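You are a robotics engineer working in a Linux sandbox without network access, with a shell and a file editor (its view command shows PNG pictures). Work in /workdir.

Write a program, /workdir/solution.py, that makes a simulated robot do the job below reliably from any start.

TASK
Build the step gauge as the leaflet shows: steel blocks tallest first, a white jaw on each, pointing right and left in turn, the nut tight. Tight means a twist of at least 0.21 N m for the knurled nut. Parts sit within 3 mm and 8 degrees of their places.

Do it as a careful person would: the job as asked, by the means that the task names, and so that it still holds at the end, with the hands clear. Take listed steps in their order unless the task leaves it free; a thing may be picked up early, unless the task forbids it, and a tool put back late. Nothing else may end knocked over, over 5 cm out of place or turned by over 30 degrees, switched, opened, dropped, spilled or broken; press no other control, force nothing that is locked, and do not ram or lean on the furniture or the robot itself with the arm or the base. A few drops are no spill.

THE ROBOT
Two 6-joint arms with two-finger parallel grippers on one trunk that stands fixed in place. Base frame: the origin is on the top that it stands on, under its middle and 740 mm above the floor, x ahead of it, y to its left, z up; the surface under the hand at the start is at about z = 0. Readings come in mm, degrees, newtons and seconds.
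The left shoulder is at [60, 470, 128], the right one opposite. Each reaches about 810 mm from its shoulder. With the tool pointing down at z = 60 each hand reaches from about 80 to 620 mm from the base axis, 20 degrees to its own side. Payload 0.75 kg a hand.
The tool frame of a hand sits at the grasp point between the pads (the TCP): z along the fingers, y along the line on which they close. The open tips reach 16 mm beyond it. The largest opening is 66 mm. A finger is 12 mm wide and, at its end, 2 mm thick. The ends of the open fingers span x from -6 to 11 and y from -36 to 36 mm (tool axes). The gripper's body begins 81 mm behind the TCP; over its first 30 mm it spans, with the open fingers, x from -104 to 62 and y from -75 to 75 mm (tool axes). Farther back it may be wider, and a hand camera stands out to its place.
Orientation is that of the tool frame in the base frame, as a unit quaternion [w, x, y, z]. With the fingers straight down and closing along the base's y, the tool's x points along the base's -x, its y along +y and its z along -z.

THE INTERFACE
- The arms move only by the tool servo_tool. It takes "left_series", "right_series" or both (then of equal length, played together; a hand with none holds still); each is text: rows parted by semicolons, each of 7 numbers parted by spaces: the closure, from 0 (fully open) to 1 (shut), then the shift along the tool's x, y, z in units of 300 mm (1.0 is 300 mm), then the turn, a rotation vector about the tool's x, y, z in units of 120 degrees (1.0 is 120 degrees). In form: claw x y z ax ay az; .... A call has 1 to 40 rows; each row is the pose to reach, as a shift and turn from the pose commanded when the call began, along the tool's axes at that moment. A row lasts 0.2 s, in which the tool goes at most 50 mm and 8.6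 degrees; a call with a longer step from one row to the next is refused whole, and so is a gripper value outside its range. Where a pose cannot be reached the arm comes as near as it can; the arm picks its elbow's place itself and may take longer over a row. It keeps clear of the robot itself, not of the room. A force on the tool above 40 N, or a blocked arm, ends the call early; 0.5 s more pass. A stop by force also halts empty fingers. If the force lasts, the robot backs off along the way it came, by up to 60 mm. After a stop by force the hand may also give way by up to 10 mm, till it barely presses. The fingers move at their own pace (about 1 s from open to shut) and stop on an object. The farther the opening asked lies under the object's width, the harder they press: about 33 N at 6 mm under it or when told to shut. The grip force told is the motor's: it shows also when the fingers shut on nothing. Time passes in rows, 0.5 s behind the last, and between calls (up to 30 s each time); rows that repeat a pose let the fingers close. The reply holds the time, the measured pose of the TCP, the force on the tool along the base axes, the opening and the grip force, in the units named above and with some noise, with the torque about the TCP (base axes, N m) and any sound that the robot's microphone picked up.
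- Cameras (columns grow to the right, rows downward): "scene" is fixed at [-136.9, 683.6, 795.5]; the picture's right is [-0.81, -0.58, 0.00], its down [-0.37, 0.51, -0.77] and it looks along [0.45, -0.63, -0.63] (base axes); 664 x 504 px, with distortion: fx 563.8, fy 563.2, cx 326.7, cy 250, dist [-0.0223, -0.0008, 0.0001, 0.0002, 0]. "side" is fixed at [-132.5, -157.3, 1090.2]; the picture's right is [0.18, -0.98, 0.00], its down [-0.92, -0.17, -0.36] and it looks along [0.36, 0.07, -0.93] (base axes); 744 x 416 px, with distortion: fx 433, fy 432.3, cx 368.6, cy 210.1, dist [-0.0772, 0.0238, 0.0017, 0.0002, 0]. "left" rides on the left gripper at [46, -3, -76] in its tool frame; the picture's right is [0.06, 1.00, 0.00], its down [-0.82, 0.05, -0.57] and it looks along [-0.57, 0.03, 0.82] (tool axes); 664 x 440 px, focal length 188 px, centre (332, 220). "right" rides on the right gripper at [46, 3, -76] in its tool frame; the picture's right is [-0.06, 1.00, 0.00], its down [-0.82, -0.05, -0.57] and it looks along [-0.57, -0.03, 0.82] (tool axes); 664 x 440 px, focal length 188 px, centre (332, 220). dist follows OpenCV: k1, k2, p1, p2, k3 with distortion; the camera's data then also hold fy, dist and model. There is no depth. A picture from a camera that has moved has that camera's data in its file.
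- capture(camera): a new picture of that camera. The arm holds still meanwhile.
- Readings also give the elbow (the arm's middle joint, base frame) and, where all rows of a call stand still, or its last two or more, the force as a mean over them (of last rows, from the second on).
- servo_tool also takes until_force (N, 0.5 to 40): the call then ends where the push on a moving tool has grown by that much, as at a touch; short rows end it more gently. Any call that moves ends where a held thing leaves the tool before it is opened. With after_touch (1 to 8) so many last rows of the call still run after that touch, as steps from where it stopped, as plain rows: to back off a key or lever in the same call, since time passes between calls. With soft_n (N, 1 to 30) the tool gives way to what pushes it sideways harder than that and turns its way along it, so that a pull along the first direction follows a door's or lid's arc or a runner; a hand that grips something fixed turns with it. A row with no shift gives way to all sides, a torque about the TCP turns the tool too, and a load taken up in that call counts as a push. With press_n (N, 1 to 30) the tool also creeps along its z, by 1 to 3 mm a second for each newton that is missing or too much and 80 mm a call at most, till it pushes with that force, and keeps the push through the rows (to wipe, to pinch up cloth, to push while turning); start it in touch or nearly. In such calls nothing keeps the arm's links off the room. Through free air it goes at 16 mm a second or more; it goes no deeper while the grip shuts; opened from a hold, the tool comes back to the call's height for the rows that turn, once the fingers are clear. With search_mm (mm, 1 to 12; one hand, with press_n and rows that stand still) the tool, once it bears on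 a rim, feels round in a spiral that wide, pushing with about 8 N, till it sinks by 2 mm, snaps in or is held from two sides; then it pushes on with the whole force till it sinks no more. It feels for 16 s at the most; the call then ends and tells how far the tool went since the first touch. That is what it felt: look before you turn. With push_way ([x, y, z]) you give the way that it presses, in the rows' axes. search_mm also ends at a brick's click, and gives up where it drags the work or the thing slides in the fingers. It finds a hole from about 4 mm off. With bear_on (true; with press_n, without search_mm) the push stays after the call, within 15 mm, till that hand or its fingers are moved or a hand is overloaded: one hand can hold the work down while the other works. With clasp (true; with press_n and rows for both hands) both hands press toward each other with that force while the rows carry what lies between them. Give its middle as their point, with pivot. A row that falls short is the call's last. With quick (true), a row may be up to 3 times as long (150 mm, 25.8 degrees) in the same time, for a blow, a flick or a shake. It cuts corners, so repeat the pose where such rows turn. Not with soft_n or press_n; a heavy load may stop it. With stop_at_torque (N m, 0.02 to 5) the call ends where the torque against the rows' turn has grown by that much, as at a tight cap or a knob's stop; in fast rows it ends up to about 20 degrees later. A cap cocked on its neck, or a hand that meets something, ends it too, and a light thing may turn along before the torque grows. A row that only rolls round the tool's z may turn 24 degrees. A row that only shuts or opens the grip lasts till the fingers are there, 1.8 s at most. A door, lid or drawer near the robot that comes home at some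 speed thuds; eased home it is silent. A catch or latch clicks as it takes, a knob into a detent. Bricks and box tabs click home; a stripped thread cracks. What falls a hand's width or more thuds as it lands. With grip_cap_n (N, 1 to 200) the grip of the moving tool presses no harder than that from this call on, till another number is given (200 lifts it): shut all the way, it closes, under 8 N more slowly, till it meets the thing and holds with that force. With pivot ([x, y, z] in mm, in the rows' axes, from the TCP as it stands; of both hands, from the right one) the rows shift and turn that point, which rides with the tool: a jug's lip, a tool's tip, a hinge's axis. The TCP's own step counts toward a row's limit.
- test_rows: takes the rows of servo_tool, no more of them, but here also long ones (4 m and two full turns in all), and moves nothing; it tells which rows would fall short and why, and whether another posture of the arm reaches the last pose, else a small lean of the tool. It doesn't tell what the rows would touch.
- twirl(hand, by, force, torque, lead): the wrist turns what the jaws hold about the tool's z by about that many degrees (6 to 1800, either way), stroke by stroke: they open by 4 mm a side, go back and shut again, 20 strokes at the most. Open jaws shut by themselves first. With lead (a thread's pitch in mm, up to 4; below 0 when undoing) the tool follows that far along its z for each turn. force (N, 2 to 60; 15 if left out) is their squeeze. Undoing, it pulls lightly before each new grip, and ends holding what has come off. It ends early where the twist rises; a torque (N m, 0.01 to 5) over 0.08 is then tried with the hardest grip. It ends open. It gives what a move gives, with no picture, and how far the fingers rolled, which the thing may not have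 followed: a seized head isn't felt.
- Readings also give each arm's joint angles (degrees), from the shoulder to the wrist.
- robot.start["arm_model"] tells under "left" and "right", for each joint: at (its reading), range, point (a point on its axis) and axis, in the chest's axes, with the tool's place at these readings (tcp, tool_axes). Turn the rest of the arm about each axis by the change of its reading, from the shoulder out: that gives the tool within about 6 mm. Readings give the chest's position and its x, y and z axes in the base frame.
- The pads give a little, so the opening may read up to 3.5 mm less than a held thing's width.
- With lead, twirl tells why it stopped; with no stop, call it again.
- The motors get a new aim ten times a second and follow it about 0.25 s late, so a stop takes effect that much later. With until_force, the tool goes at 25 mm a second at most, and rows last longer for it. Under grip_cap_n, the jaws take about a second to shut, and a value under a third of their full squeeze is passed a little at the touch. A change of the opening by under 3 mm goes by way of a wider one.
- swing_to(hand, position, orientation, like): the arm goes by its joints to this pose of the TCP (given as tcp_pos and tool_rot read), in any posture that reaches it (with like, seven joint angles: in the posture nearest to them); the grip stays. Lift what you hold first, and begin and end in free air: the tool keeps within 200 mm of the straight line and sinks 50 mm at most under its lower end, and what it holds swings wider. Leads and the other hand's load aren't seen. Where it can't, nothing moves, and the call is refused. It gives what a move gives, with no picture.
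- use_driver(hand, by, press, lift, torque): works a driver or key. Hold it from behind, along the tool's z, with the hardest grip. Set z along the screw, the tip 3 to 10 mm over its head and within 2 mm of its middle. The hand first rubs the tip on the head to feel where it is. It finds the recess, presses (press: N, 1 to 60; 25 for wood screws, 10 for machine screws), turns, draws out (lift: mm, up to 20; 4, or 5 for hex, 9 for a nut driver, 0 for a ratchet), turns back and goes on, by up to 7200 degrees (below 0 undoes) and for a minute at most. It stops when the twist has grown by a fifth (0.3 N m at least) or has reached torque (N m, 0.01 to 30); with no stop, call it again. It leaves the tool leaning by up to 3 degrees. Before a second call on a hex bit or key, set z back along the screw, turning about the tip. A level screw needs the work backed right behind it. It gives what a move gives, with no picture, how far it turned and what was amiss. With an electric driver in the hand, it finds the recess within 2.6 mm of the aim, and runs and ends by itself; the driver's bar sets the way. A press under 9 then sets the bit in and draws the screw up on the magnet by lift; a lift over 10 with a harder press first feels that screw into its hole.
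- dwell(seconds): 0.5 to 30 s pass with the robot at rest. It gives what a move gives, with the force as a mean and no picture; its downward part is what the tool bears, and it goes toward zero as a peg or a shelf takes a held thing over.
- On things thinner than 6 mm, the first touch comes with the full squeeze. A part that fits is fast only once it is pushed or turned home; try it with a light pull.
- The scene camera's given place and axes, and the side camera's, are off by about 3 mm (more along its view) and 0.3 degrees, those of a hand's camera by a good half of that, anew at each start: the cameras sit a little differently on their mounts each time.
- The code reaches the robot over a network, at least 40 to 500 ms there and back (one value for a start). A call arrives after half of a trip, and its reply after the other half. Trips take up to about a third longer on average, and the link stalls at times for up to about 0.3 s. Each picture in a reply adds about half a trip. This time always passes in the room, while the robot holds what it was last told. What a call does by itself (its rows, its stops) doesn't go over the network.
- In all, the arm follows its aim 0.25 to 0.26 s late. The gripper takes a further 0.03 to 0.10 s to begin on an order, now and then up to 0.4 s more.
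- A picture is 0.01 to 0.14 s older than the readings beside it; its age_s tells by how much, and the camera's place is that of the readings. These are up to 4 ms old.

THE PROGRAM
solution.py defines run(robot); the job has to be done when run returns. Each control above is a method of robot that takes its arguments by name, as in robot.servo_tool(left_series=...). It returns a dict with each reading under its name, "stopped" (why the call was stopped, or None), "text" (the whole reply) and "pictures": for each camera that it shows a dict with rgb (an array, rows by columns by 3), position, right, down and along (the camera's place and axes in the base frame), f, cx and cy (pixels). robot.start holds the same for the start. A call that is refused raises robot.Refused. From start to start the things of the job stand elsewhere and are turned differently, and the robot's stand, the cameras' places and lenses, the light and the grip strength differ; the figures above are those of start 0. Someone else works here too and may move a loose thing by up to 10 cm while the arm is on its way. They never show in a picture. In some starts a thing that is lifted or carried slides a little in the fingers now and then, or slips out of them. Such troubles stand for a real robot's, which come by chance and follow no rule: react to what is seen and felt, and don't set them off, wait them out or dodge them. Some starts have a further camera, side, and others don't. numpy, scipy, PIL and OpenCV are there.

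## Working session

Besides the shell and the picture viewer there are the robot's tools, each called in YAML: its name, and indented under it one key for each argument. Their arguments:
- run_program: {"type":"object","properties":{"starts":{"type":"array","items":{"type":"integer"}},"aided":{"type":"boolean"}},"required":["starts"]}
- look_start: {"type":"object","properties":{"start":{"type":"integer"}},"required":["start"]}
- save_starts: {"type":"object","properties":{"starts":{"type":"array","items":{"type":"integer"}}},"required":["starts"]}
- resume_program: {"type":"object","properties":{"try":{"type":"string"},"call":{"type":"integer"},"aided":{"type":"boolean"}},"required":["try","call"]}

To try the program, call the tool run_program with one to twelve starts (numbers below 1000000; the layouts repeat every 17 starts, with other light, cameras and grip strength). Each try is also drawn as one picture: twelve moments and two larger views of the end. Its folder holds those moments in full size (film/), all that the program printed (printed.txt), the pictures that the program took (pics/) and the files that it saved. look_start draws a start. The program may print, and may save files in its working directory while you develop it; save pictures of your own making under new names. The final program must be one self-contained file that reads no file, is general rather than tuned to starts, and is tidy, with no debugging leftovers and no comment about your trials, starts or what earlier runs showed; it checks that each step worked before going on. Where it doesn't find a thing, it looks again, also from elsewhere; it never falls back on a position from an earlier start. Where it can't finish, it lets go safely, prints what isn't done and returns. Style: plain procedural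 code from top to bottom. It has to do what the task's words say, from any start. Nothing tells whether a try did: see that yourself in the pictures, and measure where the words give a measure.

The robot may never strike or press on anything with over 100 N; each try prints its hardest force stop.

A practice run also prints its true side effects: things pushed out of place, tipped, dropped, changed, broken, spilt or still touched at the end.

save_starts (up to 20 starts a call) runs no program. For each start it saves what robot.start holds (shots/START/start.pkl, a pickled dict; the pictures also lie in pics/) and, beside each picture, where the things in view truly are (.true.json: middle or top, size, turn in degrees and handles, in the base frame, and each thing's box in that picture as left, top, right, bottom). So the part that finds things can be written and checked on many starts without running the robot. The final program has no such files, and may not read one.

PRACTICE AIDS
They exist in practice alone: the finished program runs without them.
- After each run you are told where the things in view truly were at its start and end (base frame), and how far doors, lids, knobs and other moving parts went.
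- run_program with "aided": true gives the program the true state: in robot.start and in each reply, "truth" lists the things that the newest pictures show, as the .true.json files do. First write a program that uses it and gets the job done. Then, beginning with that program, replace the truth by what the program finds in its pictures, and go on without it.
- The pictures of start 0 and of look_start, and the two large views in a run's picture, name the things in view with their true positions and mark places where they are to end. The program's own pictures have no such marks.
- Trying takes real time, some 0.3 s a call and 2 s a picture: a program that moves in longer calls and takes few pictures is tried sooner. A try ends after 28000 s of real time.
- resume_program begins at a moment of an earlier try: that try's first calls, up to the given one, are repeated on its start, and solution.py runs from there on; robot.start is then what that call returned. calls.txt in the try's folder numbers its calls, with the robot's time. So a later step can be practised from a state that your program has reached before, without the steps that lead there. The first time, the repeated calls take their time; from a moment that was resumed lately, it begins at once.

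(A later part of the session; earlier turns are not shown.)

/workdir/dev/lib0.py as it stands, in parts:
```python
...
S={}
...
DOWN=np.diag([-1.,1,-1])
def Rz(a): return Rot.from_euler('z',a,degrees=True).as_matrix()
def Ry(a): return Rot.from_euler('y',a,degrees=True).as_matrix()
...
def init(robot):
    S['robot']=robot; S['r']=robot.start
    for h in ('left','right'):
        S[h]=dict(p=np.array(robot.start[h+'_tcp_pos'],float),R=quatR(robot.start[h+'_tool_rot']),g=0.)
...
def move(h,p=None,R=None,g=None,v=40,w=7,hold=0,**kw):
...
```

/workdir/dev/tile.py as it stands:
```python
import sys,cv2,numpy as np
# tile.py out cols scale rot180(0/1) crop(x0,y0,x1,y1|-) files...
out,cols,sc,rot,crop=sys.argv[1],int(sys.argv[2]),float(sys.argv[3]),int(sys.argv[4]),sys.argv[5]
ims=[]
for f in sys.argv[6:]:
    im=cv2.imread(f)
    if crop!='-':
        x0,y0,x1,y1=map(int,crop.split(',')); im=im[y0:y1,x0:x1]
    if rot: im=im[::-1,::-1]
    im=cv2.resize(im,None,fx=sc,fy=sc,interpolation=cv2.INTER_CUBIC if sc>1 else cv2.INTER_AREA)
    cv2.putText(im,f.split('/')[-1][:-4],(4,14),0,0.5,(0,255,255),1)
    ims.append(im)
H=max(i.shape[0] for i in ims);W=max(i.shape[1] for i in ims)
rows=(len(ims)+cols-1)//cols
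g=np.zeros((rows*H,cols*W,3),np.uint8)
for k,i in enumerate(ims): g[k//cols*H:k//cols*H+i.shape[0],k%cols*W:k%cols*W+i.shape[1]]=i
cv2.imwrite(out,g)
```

View /workdir/dev/v.png

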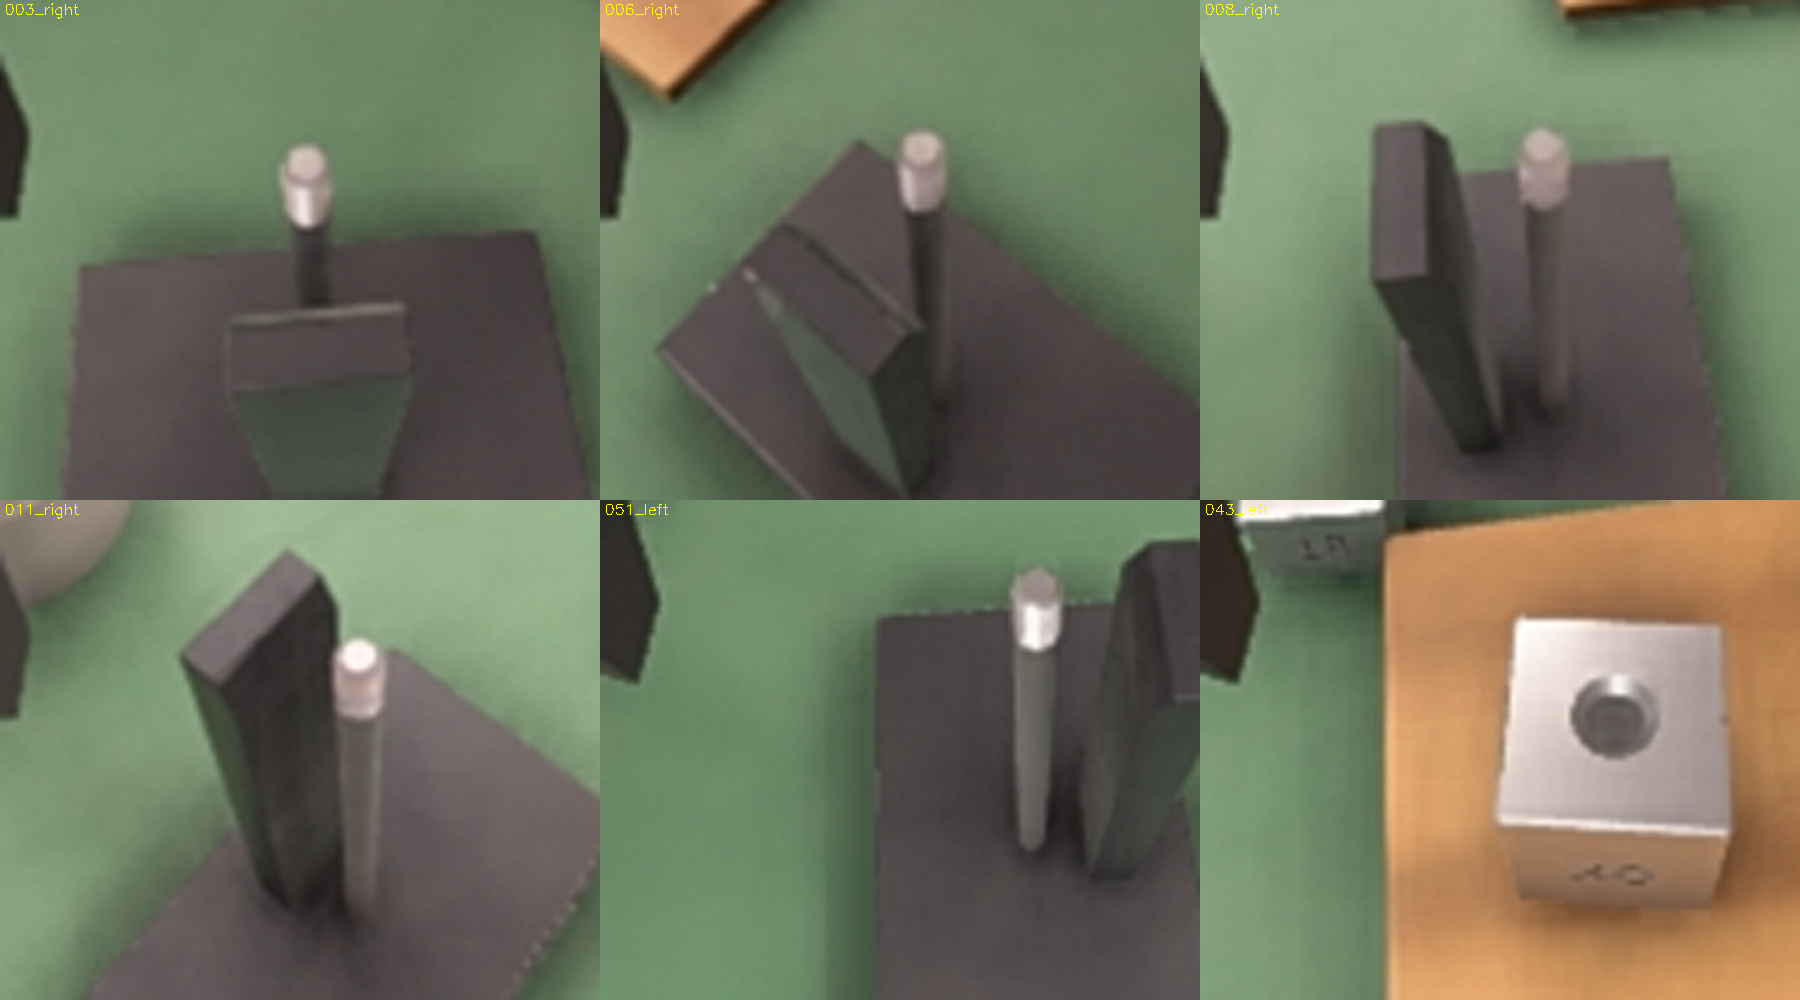

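```bash
cd /workdir; cat >> dev/lib0.py <<'E'
def cap(h,tag,hand=None):
    r=S['robot'].capture(camera=h); p=r['pictures'][h]
    S.setdefault('log',[]).append((tag,h,p,{k:v for k,v in S['r'].items() if k not in('pictures','text')}))
def save(): pickle.dump(S['log'],open('log.pkl','wb'))
E
cat dev/lib0.py > solution.py; cat >> solution.py <<'E'
def run(robot):
    init(robot)
    move('right',[300,-200,330],Rz(60)@Ry(-40)@DOWN)
    move('right',[300,-40,310],Rz(90)@Ry(-75)@DOWN,hold=2)
    for a,g in ((0,0.64),(-90,0.64),(-90,0),(-180,0.64)):
        move('left',[300,110,200],Rz(a)@DOWN,g=g,hold=5); cap('right','grip')
    move('left',[300,110,200],Rz(-90)@DOWN)
    move('left',[300,60,250],Rz(-90)@Ry(-45)@DOWN,hold=2); cap('right','grip')
    move('left',[300,250,250],DOWN)
    move('left',[350,330,150],DOWN)
    move('right',[300,-330,250],Rz(45)@DOWN)
    move('right',[330,-420,150],DOWN)
    for g in (0,0.3,0.5,0.64,0.8,1):
        move('left',g=g,hold=4); cap('left','fing');move('right',g=g,hold=4); cap('right','fing')
        print(g,S['r']['left_gripper_width'],S['r']['right_gripper_width'],S['r']['right_gripper_force'])
    # small step response
    h='left'
    move(h,[250,50,220],Rz(-40)@DOWN,hold=2)
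    log=[]
    for ax in range(3):
        for d in [1]*7+[-1]*12+[1]*5:
            p=S[h]['p'].copy(); p[ax]+=d*1.5
            r=move(h,p)
            log.append((p,S[h]['R'],{k:v for k,v in r.items() if k not in('pictures','text')}))
    for k in range(4):
        r=robot.dwell(seconds=2); log.append((p,S[h]['R'],{k:v for k,v in r.items() if k not in('pictures','text')}))
    pickle.dump(log,open('steps.pkl','wb'))
    save()
E
```

```text
(no output)
```

run_program:
  starts: [0]

```text
start 0: the program ran to its end; ended at 147 s after 118 calls; force stops 0; side effects: none; picture: runs/005_start0/film.png
truly, at the start (base frame, mm): step gauge base middle [249.0, -37.0, 78.0], turned -7.0 degrees; thirty millimetre block middle [367.0, 75.0, 27.0], turned 154.0 degrees; ceramic jaw middle [173.0, -325.0, 5.0], turned -32.0 degrees; twenty-four millimetre block middle [158.0, 200.0, 12.0], turned -124.0 degrees; ceramic jaw middle [215.0, -188.0, 21.0], turned 85.0 degrees; eighteen millimetre block middle [368.0, 168.0, 21.0], turned 152.0 degrees; ceramic jaw middle [379.0, -325.0, 5.0], turned -138.0 degrees; twelve millimetre block middle [125.0, 5.0, 6.0], turned -142.0 degrees; ceramic jaw middle [357.0, -179.0, 17.0], turned -26.0 degrees; knurled nut middle [246.0, -401.0, 9.0], turned -143.0 degrees; jaw board middle [256.0, -177.0, 8.0], turned -84.0 degrees; block board middle [353.0, 146.0, 6.0], turned -83.0 degrees
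truly, at the end (base frame, mm): step gauge base middle [249.0, -37.0, 78.0], turned -7.0 degrees; thirty millimetre block middle [367.0, 75.0, 27.0], turned 154.0 degrees; ceramic jaw middle [173.0, -325.0, 5.0], turned -32.0 degrees; twenty-four millimetre block middle [158.0, 200.0, 12.0], turned -124.0 degrees; ceramic jaw middle [215.0, -188.0, 21.0], turned 85.0 degrees; eighteen millimetre block middle [368.0, 168.0, 21.0], turned 152.0 degrees; ceramic jaw middle [379.0, -325.0, 5.0], turned -138.0 degrees; twelve millimetre block middle [125.0, 5.0, 6.0], turned -142.0 degrees; ceramic jaw middle [357.0, -179.0, 17.0], turned -26.0 degrees; knurled nut middle [246.0, -401.0, 9.0], turned -143.0 degrees; block board middle [353.0, 146.0, 6.0], turned -83.0 degrees; jaw board middle [256.0, -177.0, 8.0], turned -84.0 degrees; step gauge leaflet middle [564.0, -121.0, 133.0], turned -91.0 degrees
0 66.0 66.0 0.0
0.3 46.1 46.0 0.1
0.5 32.8 32.9 0.0
0.64 24.1 23.9 0.0
0.8 13.2 13.0 0.0
1 0.0 0.0 25.9
```

```bash
cd /workdir/runs/005_start0/pics;  F=($(ls 0*_right.png | grep -v ^000)); python3 /workdir/dev/tile.py /workdir/dev/v.png 3 1.8 1 160,60,500,440 ${F[@]:0:5}; cd ..; python3 - <<'E'
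import pickle,numpy as np
np.set_printoptions(precision=1,suppress=True,linewidth=160)
L=pickle.load(open('steps.pkl','rb'))
for i,(p,R,r) in enumerate(L):
    if i<24 or i>=48: print(i,p-[250,50,220],np.array(r['left_tcp_pos'])-[250,50,220],r['left_force'],[r['left_joint angles'][k] for k in (0,1,3,5)])
E
```

```text
0 [1.5 0.  0. ] [-1.   1.6 -4.5] [-2.1, 6.1, -3.7] [66.0, 20.9, 63.8, 96.0]
1 [3. 0. 0.] [ 0.   1.1 -4.7] [-3.9, 7.3, -3.7] [65.9, 21.0, 63.6, 96.0]
2 [4.5 0.  0. ] [ 2.1  1.3 -4.8] [-3.6, 7.3, -4.6] [65.6, 21.2, 63.4, 96.0]
3 [6. 0. 0.] [ 4.2  1.6 -4.9] [-4.4, 7.9, -4.4] [65.4, 21.3, 63.2, 96.1]
4 [7.5 0.  0. ] [ 5.4  1.3 -4.1] [-4.7, 8.2, -4.4] [65.3, 21.5, 62.7, 96.4]
5 [9. 0. 0.] [ 7.5  1.4 -4.2] [-4.4, 8.2, -3.8] [65.0, 21.7, 62.4, 96.5]
6 [10.5  0.   0. ] [ 8.6  1.  -4.7] [-3.8, 8.0, -4.0] [64.9, 21.9, 62.1, 96.5]
7 [9. 0. 0.] [ 8.7  1.  -4.6] [-1.8, 6.1, -2.7] [64.9, 22.0, 62.1, 96.6]
8 [7.5 0.  0. ] [ 8.7  1.  -4.6] [-0.1, 1.7, -0.8] [64.9, 22.0, 62.1, 96.6]
9 [6. 0. 0.] [ 8.2  0.8 -4.6] [1.0, 0.1, 1.7] [65.0, 22.0, 62.1, 96.6]
10 [4.5 0.  0. ] [ 6.7 -0.1 -4.6] [1.8, -3.9, 2.3] [65.2, 22.0, 62.1, 96.6]
11 [3. 0. 0.] [ 4.6 -0.1 -6.7] [3.4, -4.9, 3.9] [65.4, 22.0, 62.5, 96.5]
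12 [1.5 0.  0. ] [ 3.9 -0.3 -7.1] [2.4, -6.6, 2.4] [65.5, 22.0, 62.5, 96.4]
13 [0. 0. 0.] [ 1.9 -0.7 -7.6] [3.2, -8.2, 3.1] [65.8, 21.9, 62.7, 96.4]
14 [-1.5  0.   0. ] [ 0.6 -0.8 -9.2] [3.7, -7.6, 2.7] [65.9, 21.9, 63.0, 96.3]
15 [-3.  0.  0.] [ -0.2  -0.5 -10.2] [3.2, -9.0, 2.8] [66.0, 21.9, 63.2, 96.3]
16 [-4.5  0.   0. ] [ -1.8  -0.7 -10.6] [5.2, -9.2, 3.6] [66.2, 21.9, 63.4, 96.2]
17 [-6.  0.  0.] [ -3.1  -0.8 -12. ] [4.5, -9.3, 3.8] [66.4, 21.9, 63.7, 96.1]
18 [-7.5  0.   0. ] [ -5.2  -1.7 -11.9] [5.2, -9.1, 2.3] [66.6, 21.8, 63.7, 96.0]
19 [-6.  0.  0.] [ -5.2  -1.6 -11.8] [3.1, -7.3, 1.5] [66.6, 21.8, 63.8, 96.0]
20 [-4.5  0.   0. ] [ -5.1  -1.5 -11.7] [2.1, -4.1, -0.5] [66.6, 21.8, 63.8, 96.0]
21 [-3.  0.  0.] [ -3.7  -1.  -11.5] [0.0, -0.2, -2.9] [66.4, 21.8, 63.7, 96.0]
22 [-1.5  0.   0. ] [ -2.5  -0.3 -11.4] [-0.1, -1.2, -1.4] [66.2, 21.7, 63.7, 96.1]
23 [0. 0. 0.] [ -1.6  -0.3 -10.6] [-0.8, 3.3, -3.8] [66.2, 21.7, 63.6, 96.1]
48 [0.  0.  1.5] [  0.1  -2.  -12.2] [0.3, -2.9, -1.2] [66.0, 22.4, 62.8, 96.4]
49 [0. 0. 3.] [  0.1  -1.1 -11.9] [0.1, -1.5, -3.2] [66.0, 22.4, 62.8, 96.6]
50 [0.  0.  4.5] [  0.   -1.  -10.2] [-1.3, 0.1, -3.0] [66.0, 22.4, 62.5, 96.9]
51 [0. 0. 6.] [ 0.2 -0.8 -8.4] [-0.6, 1.3, -3.9] [66.0, 22.4, 62.2, 97.2]
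52 [0.  0.  7.5] [-0.1 -0.8 -7.4] [-0.1, 1.0, -3.6] [66.0, 22.4, 62.0, 97.4]
53 [0. 0. 9.] [-0.3 -0.4 -6.3] [-0.8, 1.7, -4.0] [66.0, 22.3, 61.8, 97.6]
54 [ 0.   0.  10.5] [-0.3 -0.6 -3.3] [-0.4, 1.2, -2.4] [66.0, 22.3, 61.3, 98.1]
55 [0. 0. 9.] [-0.3 -0.6 -3. ] [1.3, -1.8, -1.3] [66.0, 22.3, 61.2, 98.1]
56 [0.  0.  7.5] [-0.1 -0.9 -2.8] [2.0, -6.0, 0.7] [66.0, 22.3, 61.2, 98.0]
57 [0. 0. 6.] [ 0.4 -1.4 -2.9] [2.2, -6.6, 2.3] [66.0, 22.3, 61.3, 97.8]
58 [0.  0.  4.5] [ 0.4 -1.6 -5.5] [3.1, -7.9, 3.3] [66.0, 22.2, 61.8, 97.3]
59 [0. 0. 3.] [ 0.4 -1.5 -6.4] [3.6, -8.5, 2.7] [66.0, 22.2, 62.0, 97.1]
60 [0.  0.  1.5] [ 0.4 -1.6 -8.2] [3.5, -8.3, 2.6] [66.0, 22.2, 62.4, 96.8]
61 [0. 0. 0.] [ 0.6 -2.1 -8.2] [3.9, -6.5, 3.2] [66.0, 22.2, 62.4, 96.6]
62 [ 0.   0.  -1.5] [  0.5  -1.6 -10.3] [4.1, -7.4, 3.3] [66.0, 22.2, 62.9, 96.3]
63 [ 0.  0. -3.] [  0.5  -1.8 -12. ] [3.7, -8.2, 2.2] [66.0, 22.1, 63.2, 96.0]
64 [ 0.   0.  -4.5] [  0.3  -1.6 -13.9] [4.3, -7.6, 3.9] [66.0, 22.1, 63.7, 95.6]
65 [ 0.  0. -6.] [  0.7  -1.9 -15.3] [4.1, -8.1, 2.8] [66.0, 22.1, 63.9, 95.2]
66 [ 0.   0.  -7.5] [  0.5  -1.4 -17.5] [4.6, -8.0, 3.5] [66.0, 22.1, 64.4, 94.9]
67 [ 0.  0. -6.] [  0.4  -1.3 -17.8] [0.9, -1.2, -2.5] [66.0, 22.1, 64.5, 94.9]
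68 [ 0.   0.  -4.5] [  0.   -0.8 -17.8] [-0.9, 2.8, -3.6] [66.0, 22.0, 64.4, 95.1]
69 [ 0.  0. -3.] [ -0.2  -0.3 -17.4] [-0.8, 1.1, -3.0] [66.0, 22.0, 64.4, 95.3]
70 [ 0.   0.  -1.5] [  0.   -0.2 -15.7] [-1.2, 0.9, -3.9] [66.0, 22.0, 64.2, 95.6]
71 [0. 0. 0.] [  0.   -0.3 -12.8] [-0.8, 3.1, -3.8] [66.0, 22.0, 63.6, 96.0]
72 [0. 0. 0.] [  0.   -0.4 -11.8] [-0.6, 1.6, -2.1] [66.0, 22.0, 63.5, 96.0]
73 [0. 0. 0.] [  0.4  -0.5 -11.2] [-0.3, 0.8, -2.1] [66.0, 21.9, 63.4, 96.0]
74 [0. 0. 0.] [  0.2  -0.5 -10.6] [-0.1, 0.3, -2.0] [66.0, 21.9, 63.4, 96.1]
75 [0. 0. 0.] [  0.4  -0.6 -10.3] [0.3, -0.5, -1.4] [66.0, 21.8, 63.3, 96.1]
```

View /workdir/dev/v.png

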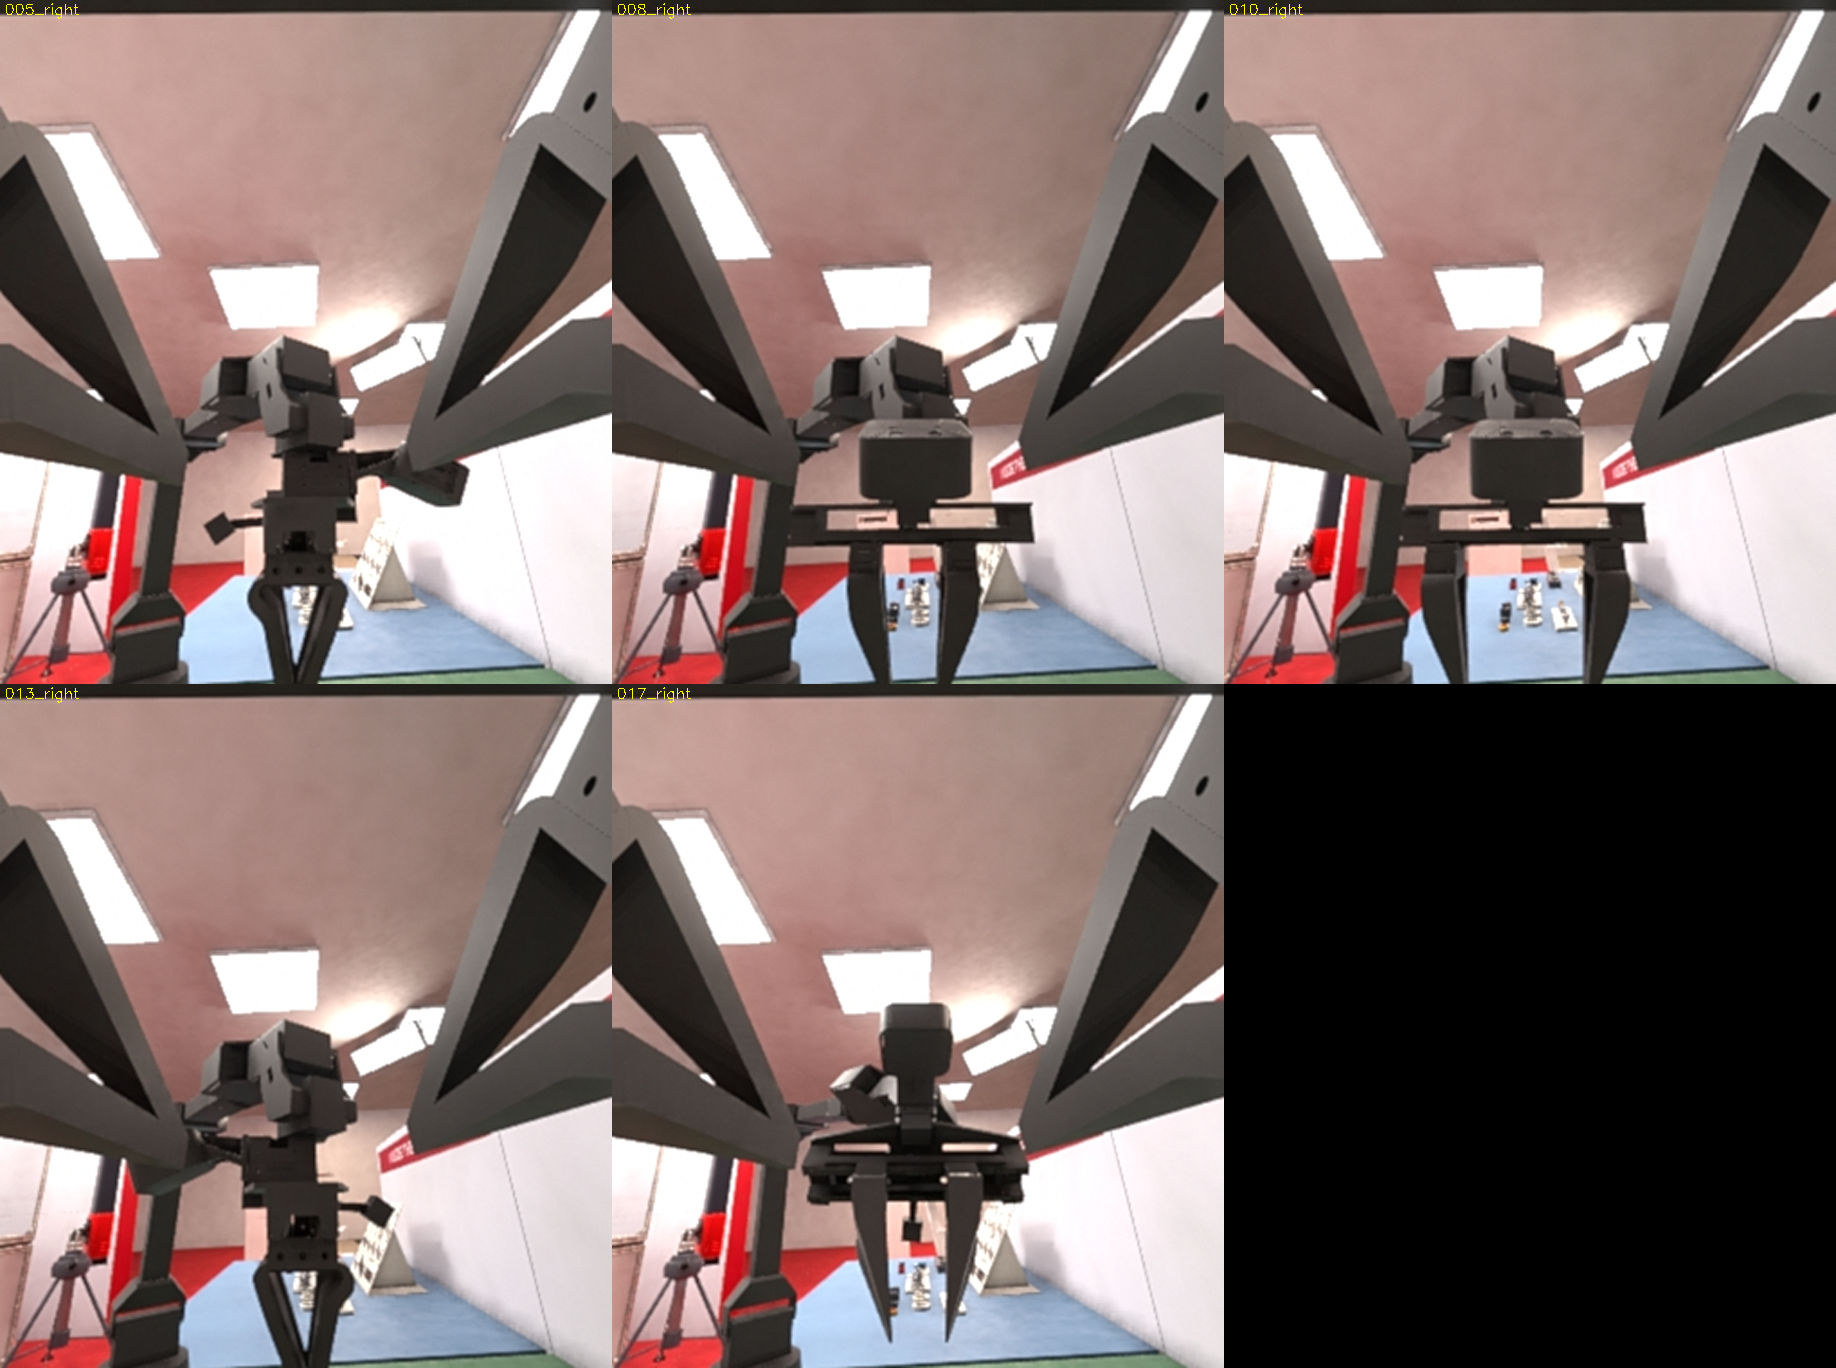

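```bash
cd /workdir; cat > dev/vis0.py <<'E'
import numpy as np, cv2, pickle
from scipy.spatial.transform import Rotation as Rot
from scipy.spatial import ConvexHull
np.set_printoptions(precision=2,suppress=True,linewidth=160)
def rot(v): return Rot.from_rotvec(v,degrees=True).as_matrix()
def rotvec(R): return Rot.from_matrix(R).as_rotvec(degrees=True)
def Rz(a): return rot([0,0,a])
def quatR(q): return Rot.from_quat([q[1],q[2],q[3],q[0]]).as_matrix()
def make_shot(p):
    R=np.array([p['right'],p['down'],p['along']],float).T
    u,_,v=np.linalg.svd(R)
    img=np.log(p['rgb'].astype(np.float32)+25)
    return dict(p=np.array(p['position'],float),R=u@v,f=np.array([p['f'],p.get('fy',p['f'])]),c=np.array([p['cx'],p['cy']])-0.5,k=p.get('dist'),rgb=p['rgb'],img=cv2.GaussianBlur(img,(0,0),0.6),blind=[])
def project(s,P):
    q=(P-s['p'])@s['R']; xy=q[...,:2]/np.maximum(q[...,2:],1.)
    if s['k'] is not None:
        k=s['k']; r2=np.minimum((xy**2).sum(-1,keepdims=True),2); x,y=xy[...,:1],xy[...,1:]
        xy=xy*(1+k[0]*r2+k[1]*r2**2+k[4]*r2**3)+np.concatenate([2*k[2]*x*y+k[3]*(r2+2*x*x),k[2]*(r2+2*y*y)+2*k[3]*x*y],-1)
    return xy*s['f']+s['c']
def hull(P):
    e=ConvexHull(P).equations
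    return e[np.unique(e.round(3),axis=0,return_index=True)[1]]
def corners(lo,hi): return np.array([[x,y,z] for x in(lo[0],hi[0]) for y in(lo[1],hi[1]) for z in(lo[2],hi[2])],float)
def line(a,b,n):
    a,b=np.array(a,float),np.array(b,float)
    return np.hstack([a+np.outer((np.arange(n)+.5)/n,b-a),np.tile((b-a)/n/2,(n,1))])
def box_lines(lo,hi,ns):
    C=corners(lo,hi)
    return np.vstack([line(C[i],C[i|b],ns[k]) for k,b in enumerate((4,2,1)) for i in range(8) if not i&b])
def ring(x,y,z,r,n):
    a=np.arange(n)*2*np.pi/n; c,s=np.cos(a),np.sin(a); h=r*np.pi/n*0.6
    return np.stack([x+r*c,y+r*s,z+0*a,-h*s,h*c,0*a],1)
def hidden(P,eye,planes,shrink):
    a=P@planes[:,:3].T+planes[:,3]+shrink; b=eye@planes[:,:3].T+planes[:,3]+shrink
    with np.errstate(divide='ignore',invalid='ignore'): s=a/(a-b)
    t0=np.where(a>0,np.where(b>0,2,s),0).max(1); t1=np.where((b>0)&(a<=0),s,1).min(1)
    return t0<t1
def outline(shape,R,p,s,keep=None):
    eye=(s['p']-p)@R; L=[shape['lines']]
    for r,z0,z1,n in shape.get('posts',[]):
        d=np.hypot(*eye[:2]); a=np.arctan2(eye[1],eye[0]); b=np.arccos(min(r/d,1))
        for w in(a+b,a-b): L.append(line([r*np.cos(w),r*np.sin(w),z0],[r*np.cos(w),r*np.sin(w),z1],n))
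    L=np.vstack(L)
    if keep is not None: return L[keep]
    ok=np.ones(len(L),bool)
    for pl in shape['solids']: ok&=~hidden(L[:,:3],eye,pl,0.3)
    W=L[:,:3]@R.T+p
    for pl in s['blind']: ok&=~hidden(W,s['p'],pl,0)
    uv=project(s,W); H,Wd=s['img'].shape[:2]
    ok&=(uv>2).all(1)&(uv[:,0]<Wd-3)&(uv[:,1]<H-3)
    outline.keep=ok
    return L[ok]
def probe(s,W,T,reach):
    uv=project(s,W); t=project(s,W+T)-uv; ln=np.linalg.norm(t,axis=1,keepdims=True)+1e-9
    n=np.stack([-t[:,1],t[:,0]],1)/ln
    d=np.arange(-reach-1,reach+1.01,.5)
    g=uv[:,None,None]+d[None,:,None,None]*n[:,None,None]+np.linspace(-.8,.8,5)[None,None,:,None]*t[:,None,None]
    g=g.reshape(len(W),-1,2).astype(np.float32)
    v=cv2.remap(s['img'],g,None,cv2.INTER_LINEAR,borderMode=cv2.BORDER_REPLICATE).reshape(len(W),len(d),5,3).mean(2)
    m=np.linalg.norm(v[:,2:]-v[:,:-2],axis=2)
    a,b,c=m[:,:-2],m[:,1:-1],m[:,2:]
    pk=(b>a)&(b>=c)
    off=d[2:-2]+0.25*(a-c)/np.minimum(a-2*b+c,-1e-6)*pk
    return uv,n,off,b*pk,ln[:,0]
def match(s,W,T,reach):
    uv,n,off,m,ln=probe(s,W,T,max(2,np.ceil(2*reach)))
    w=m**2/(m**2+0.1**2)*(m+.1)*np.exp(-0.5*(off/reach)**2)
    j=w.argmax(1); i=np.arange(len(W)); o=off[i,j]; m=m[i,j]
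    return uv,n,o,m**2/(m**2+0.06**2)*np.exp(-0.5*(o/reach)**2)*np.minimum(1,ln/1.5)
def draw(s,shape,R,p,im,sc=1,o=(0,0),col=(0,255,255)):
    L=outline(shape,R,p,s); W=L[:,:3]@R.T+p; T=L[:,3:]@R.T*.5
    for a,b in zip(project(s,W-T),project(s,W+T)):
        cv2.line(im,tuple((((a-o+.5)*sc-.5)*8).astype(int)),tuple((((b-o+.5)*sc-.5)*8).astype(int)),col,1,cv2.LINE_AA,3)
E
cat > dev/fitbase.py <<'E'
import sys; sys.path.insert(0,'dev')
from vis0 import *
from scipy.optimize import least_squares
L=pickle.load(open('runs/004_start12/log.pkl','rb'))
L=L[:7]+L[-1:]
shots=[make_shot(l[2]) for l in L]
def base(q,sol=True):
    t,y0,y1,w,top,r,zt,ch,chz,x0,ry=q
    ln=[box_lines([-60,-37.5+ry,0],[60,37.5+ry,t],(14,9,2))]
    for x in(-w,w):
        ln+=[line([x,y0,t],[x,y0,top-chz],14),line([x,y1,t],[x,y1,top],14),line([x,y0+ch,top],[x,y1,top],2),line([x,y0,top-chz],[x,y0+ch,top],1),line([x,y0,t],[x,y1,t],2)]
    ln+=[line([-w,y1,top],[w,y1,top],5),line([-w,y0+ch,top],[w,y0+ch,top],5),ring(0,0,156,x0,10),ring(0,0,zt,r,8)]
    a=np.arange(12)*np.pi/6
    return dict(lines=np.vstack(ln),posts=[(r,t,zt,14),(r,zt,155,4)],solids=sol and [hull(corners([-60,-37.5+ry,0],[60,37.5+ry,t])),hull([[x,y,z] for x in(-w,w) for y,z in((y0,t),(y1,t),(y1,top),(y0+ch,top),(y0,top-chz))]),hull([[r*np.cos(b),r*np.sin(b),z] for b in a for z in(t,155)])])
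q=np.array([16,12.5,20.5,11,146,3,142,1.5,4,2.2,0.])
R0=Rz(95); p0=np.array([186,-9,0.])
X=np.zeros((len(shots),6))
def cam(s,x): return dict(s,R=rot(x[:3])@s['R'],p=s['p']+x[3:])
sh=base(q)
for k,s in enumerate(shots):
    best=[]
    for a in np.arange(-6,6.1,.75):
        for b in np.arange(-6,6.1,.75):
            x=np.r_[s['R']@[a,b,0],0,0,0]; c=cam(s,x); l=outline(sh,R0,p0,c)
            uv,n,off,m,ln=probe(c,l[:,:3]@R0.T+p0,l[:,3:]@R0.T,2)
            best.append((np.minimum(m.max(1),.25).mean(),x))
    X[k]=max(best,key=lambda b:b[0])[1]
for it,reach in enumerate([4,4,3,3,3,2,2,2,1.5,1.5,1,1,1,1]):
    sh=base(q); D=[]
    for s,x in zip(shots,X):
        c=cam(s,x); l=outline(sh,R0,p0,c); uv,n,o,w=match(c,l[:,:3]@R0.T+p0,l[:,3:]@R0.T,reach)
        D.append((outline.keep,uv+n*o[:,None],n,np.sqrt(w)))
    def res(v):
        sh=base(v[:len(q)],False); out=[(v[:len(q)]-q)*(10 if it<2 else .1)]
        for s,x,(keep,uv,n,w) in zip(shots,v[len(q):].reshape(-1,6),D):
            c=cam(s,x); l=outline(sh,R0,p0,c,keep)
            out+=[w*((project(c,l[:,:3]@R0.T+p0)-uv)*n).sum(1),x*.02]
        return np.concatenate(out)
    r=least_squares(res,np.r_[q,X.ravel()],loss='soft_l1',f_scale=.3,max_nfev=8)
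    q=r.x[:len(q)]; X=r.x[len(q):].reshape(-1,6)
print('t,y0,y1,w,top,r,zt,ch,chz,x0,ry',q,np.sqrt(np.mean(r.fun**2)))
ims=[]
for s,x,l in zip(shots,X,L):
    c=cam(s,x); tcp=np.array(l[3][l[1]+'_tcp_pos'])
    print(l[0],x,'tcp err',rot(x[:3])@(tcp-s['p'])+c['p']-tcp)
    im=cv2.resize(s['rgb'][30:270,250:410,::-1],None,fx=3,fy=3,interpolation=cv2.INTER_CUBIC); draw(c,base(q),R0,p0,im,3,np.array([250,30])); ims.append(im[::-1,::-1])
cv2.imwrite('dev/v.png',np.vstack([np.hstack(ims[:4]),np.hstack(ims[4:])]))
E
time python3 dev/fitbase.py
```

```text
t,y0,y1,w,top,r,zt,ch,chz,x0,ry [ 19.26  13.05  22.43  10.92 144.58   2.81 142.93   2.38   6.66   2.14  -0.19] 0.31510047798984053
top0 [ 0.51  1.58  3.54  0.86 -7.54  4.27] tcp err [-1.09 -4.02  2.97]
top45 [ 0.43  1.59  3.36  3.99 -7.28  2.64] tcp err [ 0.08 -4.74  1.94]
top90 [ 0.11  1.65  3.63  6.27 -5.73  4.13] tcp err [ 1.22 -5.52  4.19]
top135 [-0.12  1.67  3.78  6.85 -1.87  2.65] tcp err [ 2.51 -4.15  3.52]
side [ 0.22  1.41  2.58  3.31 -6.69  2.18] tcp err [-0.61 -6.31  2.31]
side [ 0.13  0.08  2.43  2.89 -6.04  1.35] tcp err [-0.08 -5.83  1.51]
side [-0.28 -0.18  2.1   2.58 -6.06  2.13] tcp err [ 0.22 -6.24  1.79]
top [ 2.74 -3.46 -0.61  3.59 -0.06 -0.42] tcp err [ 7.85  3.61 -2.09]
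real	0m14.439s
user	0m19.203s
sys	0m0.338s
```

View /workdir/dev/v.png

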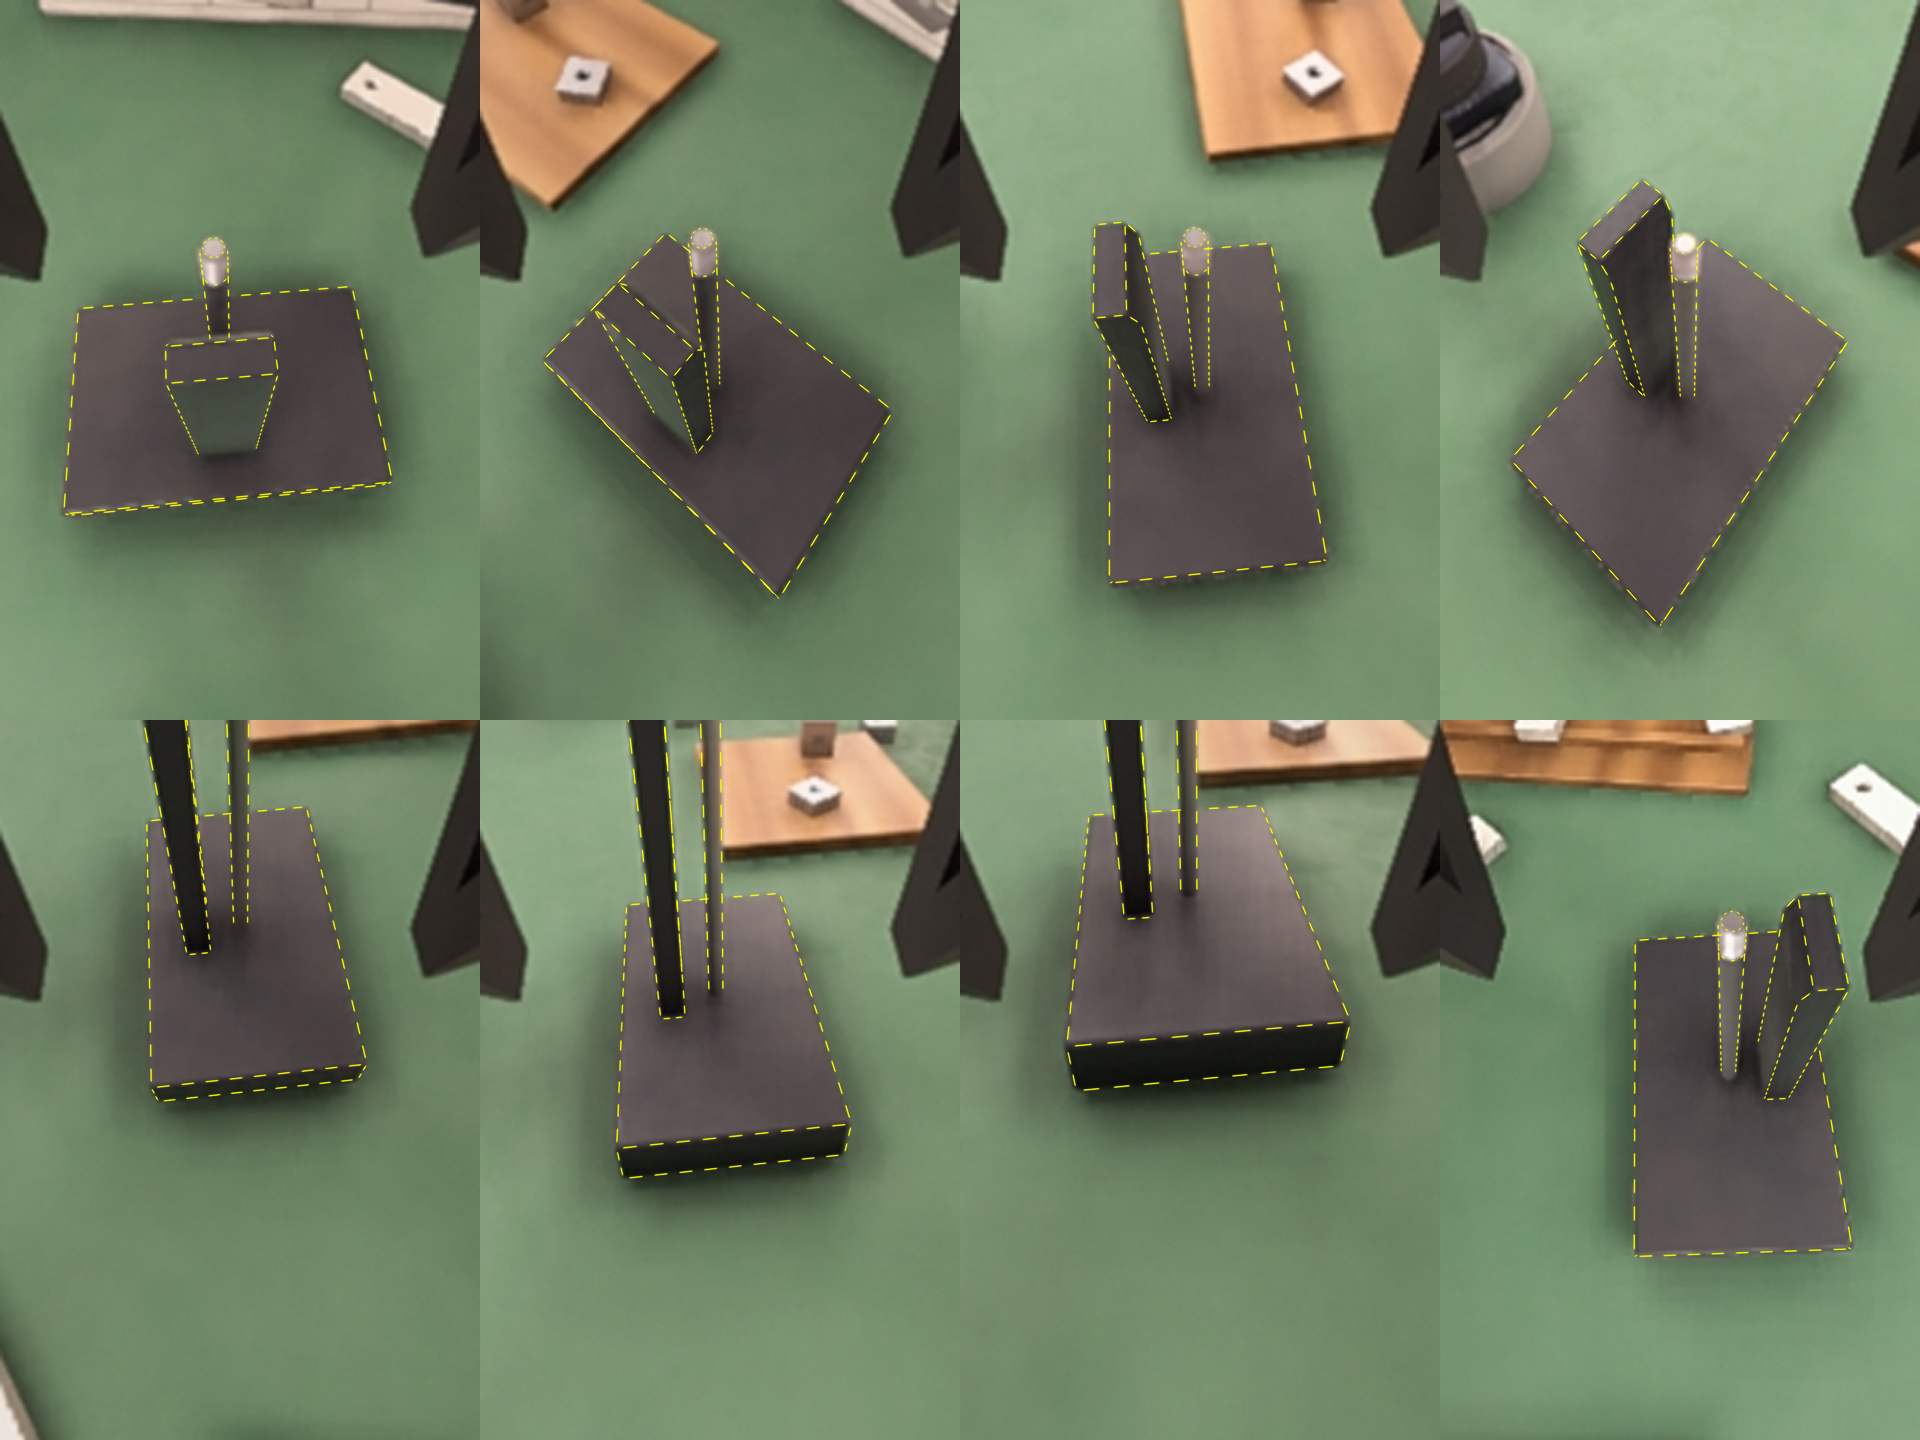

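```bash
cd /workdir; python3 - <<'E'
import sys; sys.path.insert(0,'dev')
from vis0 import *
L=pickle.load(open('runs/005_start0/log.pkl','rb'))
F=[l for l in L if l[0]=='fing']
ims=[]
for l in (F[0],F[6],F[1],F[7]):
    s=make_shot(l[2]); h=l[1]; R=quatR(l[3][h+'_tool_rot']); p=np.array(l[3][h+'_tcp_pos']); w=l[3][h+'_gripper_width']
    s['p']=(s['p']-p)@R; s['R']=R.T@s['R']
    print(h,s['p'],s['R'].T.round(4).tolist())
    im=cv2.resize(((s['rgb'][140:440,150:514,::-1]/255.)**.6*255).astype(np.uint8),None,fx=2.5,fy=2.5,interpolation=cv2.INTER_CUBIC)
    for sg in(-1,1):
        for z in range(-60,21,10):
            for x in range(-30,31,10):
                uv=(project(s,np.array([x,sg*w/2,z]))-[150,140]+.5)*2.5
                cv2.circle(im,tuple(uv.astype(int)),3 if x==0 or z==0 else 2,(0,0,255) if x==0 else (255,255,0) if z==0 else (0,255,255),-1)
    ims.append(im)
cv2.imwrite('dev/v.png',np.vstack([np.hstack(ims[:2]),np.hstack(ims[2:])]))
E
```

```text
left [ 47.49  -1.94 -76.39] [[0.0585, 0.9983, -0.0028], [-0.8171, 0.0463, -0.5747], [-0.5736, 0.036, 0.8184]]
left [ 47.34  -2.04 -76.4 ] [[0.0594, 0.9982, -0.0019], [-0.8176, 0.0475, -0.5738], [-0.5727, 0.0357, 0.819]]
right [ 46.93   3.18 -75.08] [[-0.0603, 0.9982, -0.0021], [-0.8173, -0.0506, -0.574], [-0.573, -0.0329, 0.8189]]
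right [ 46.89   2.99 -75.2 ] [[-0.0622, 0.9981, -0.0022], [-0.8166, -0.0522, -0.5748], [-0.5738, -0.034, 0.8183]]
```

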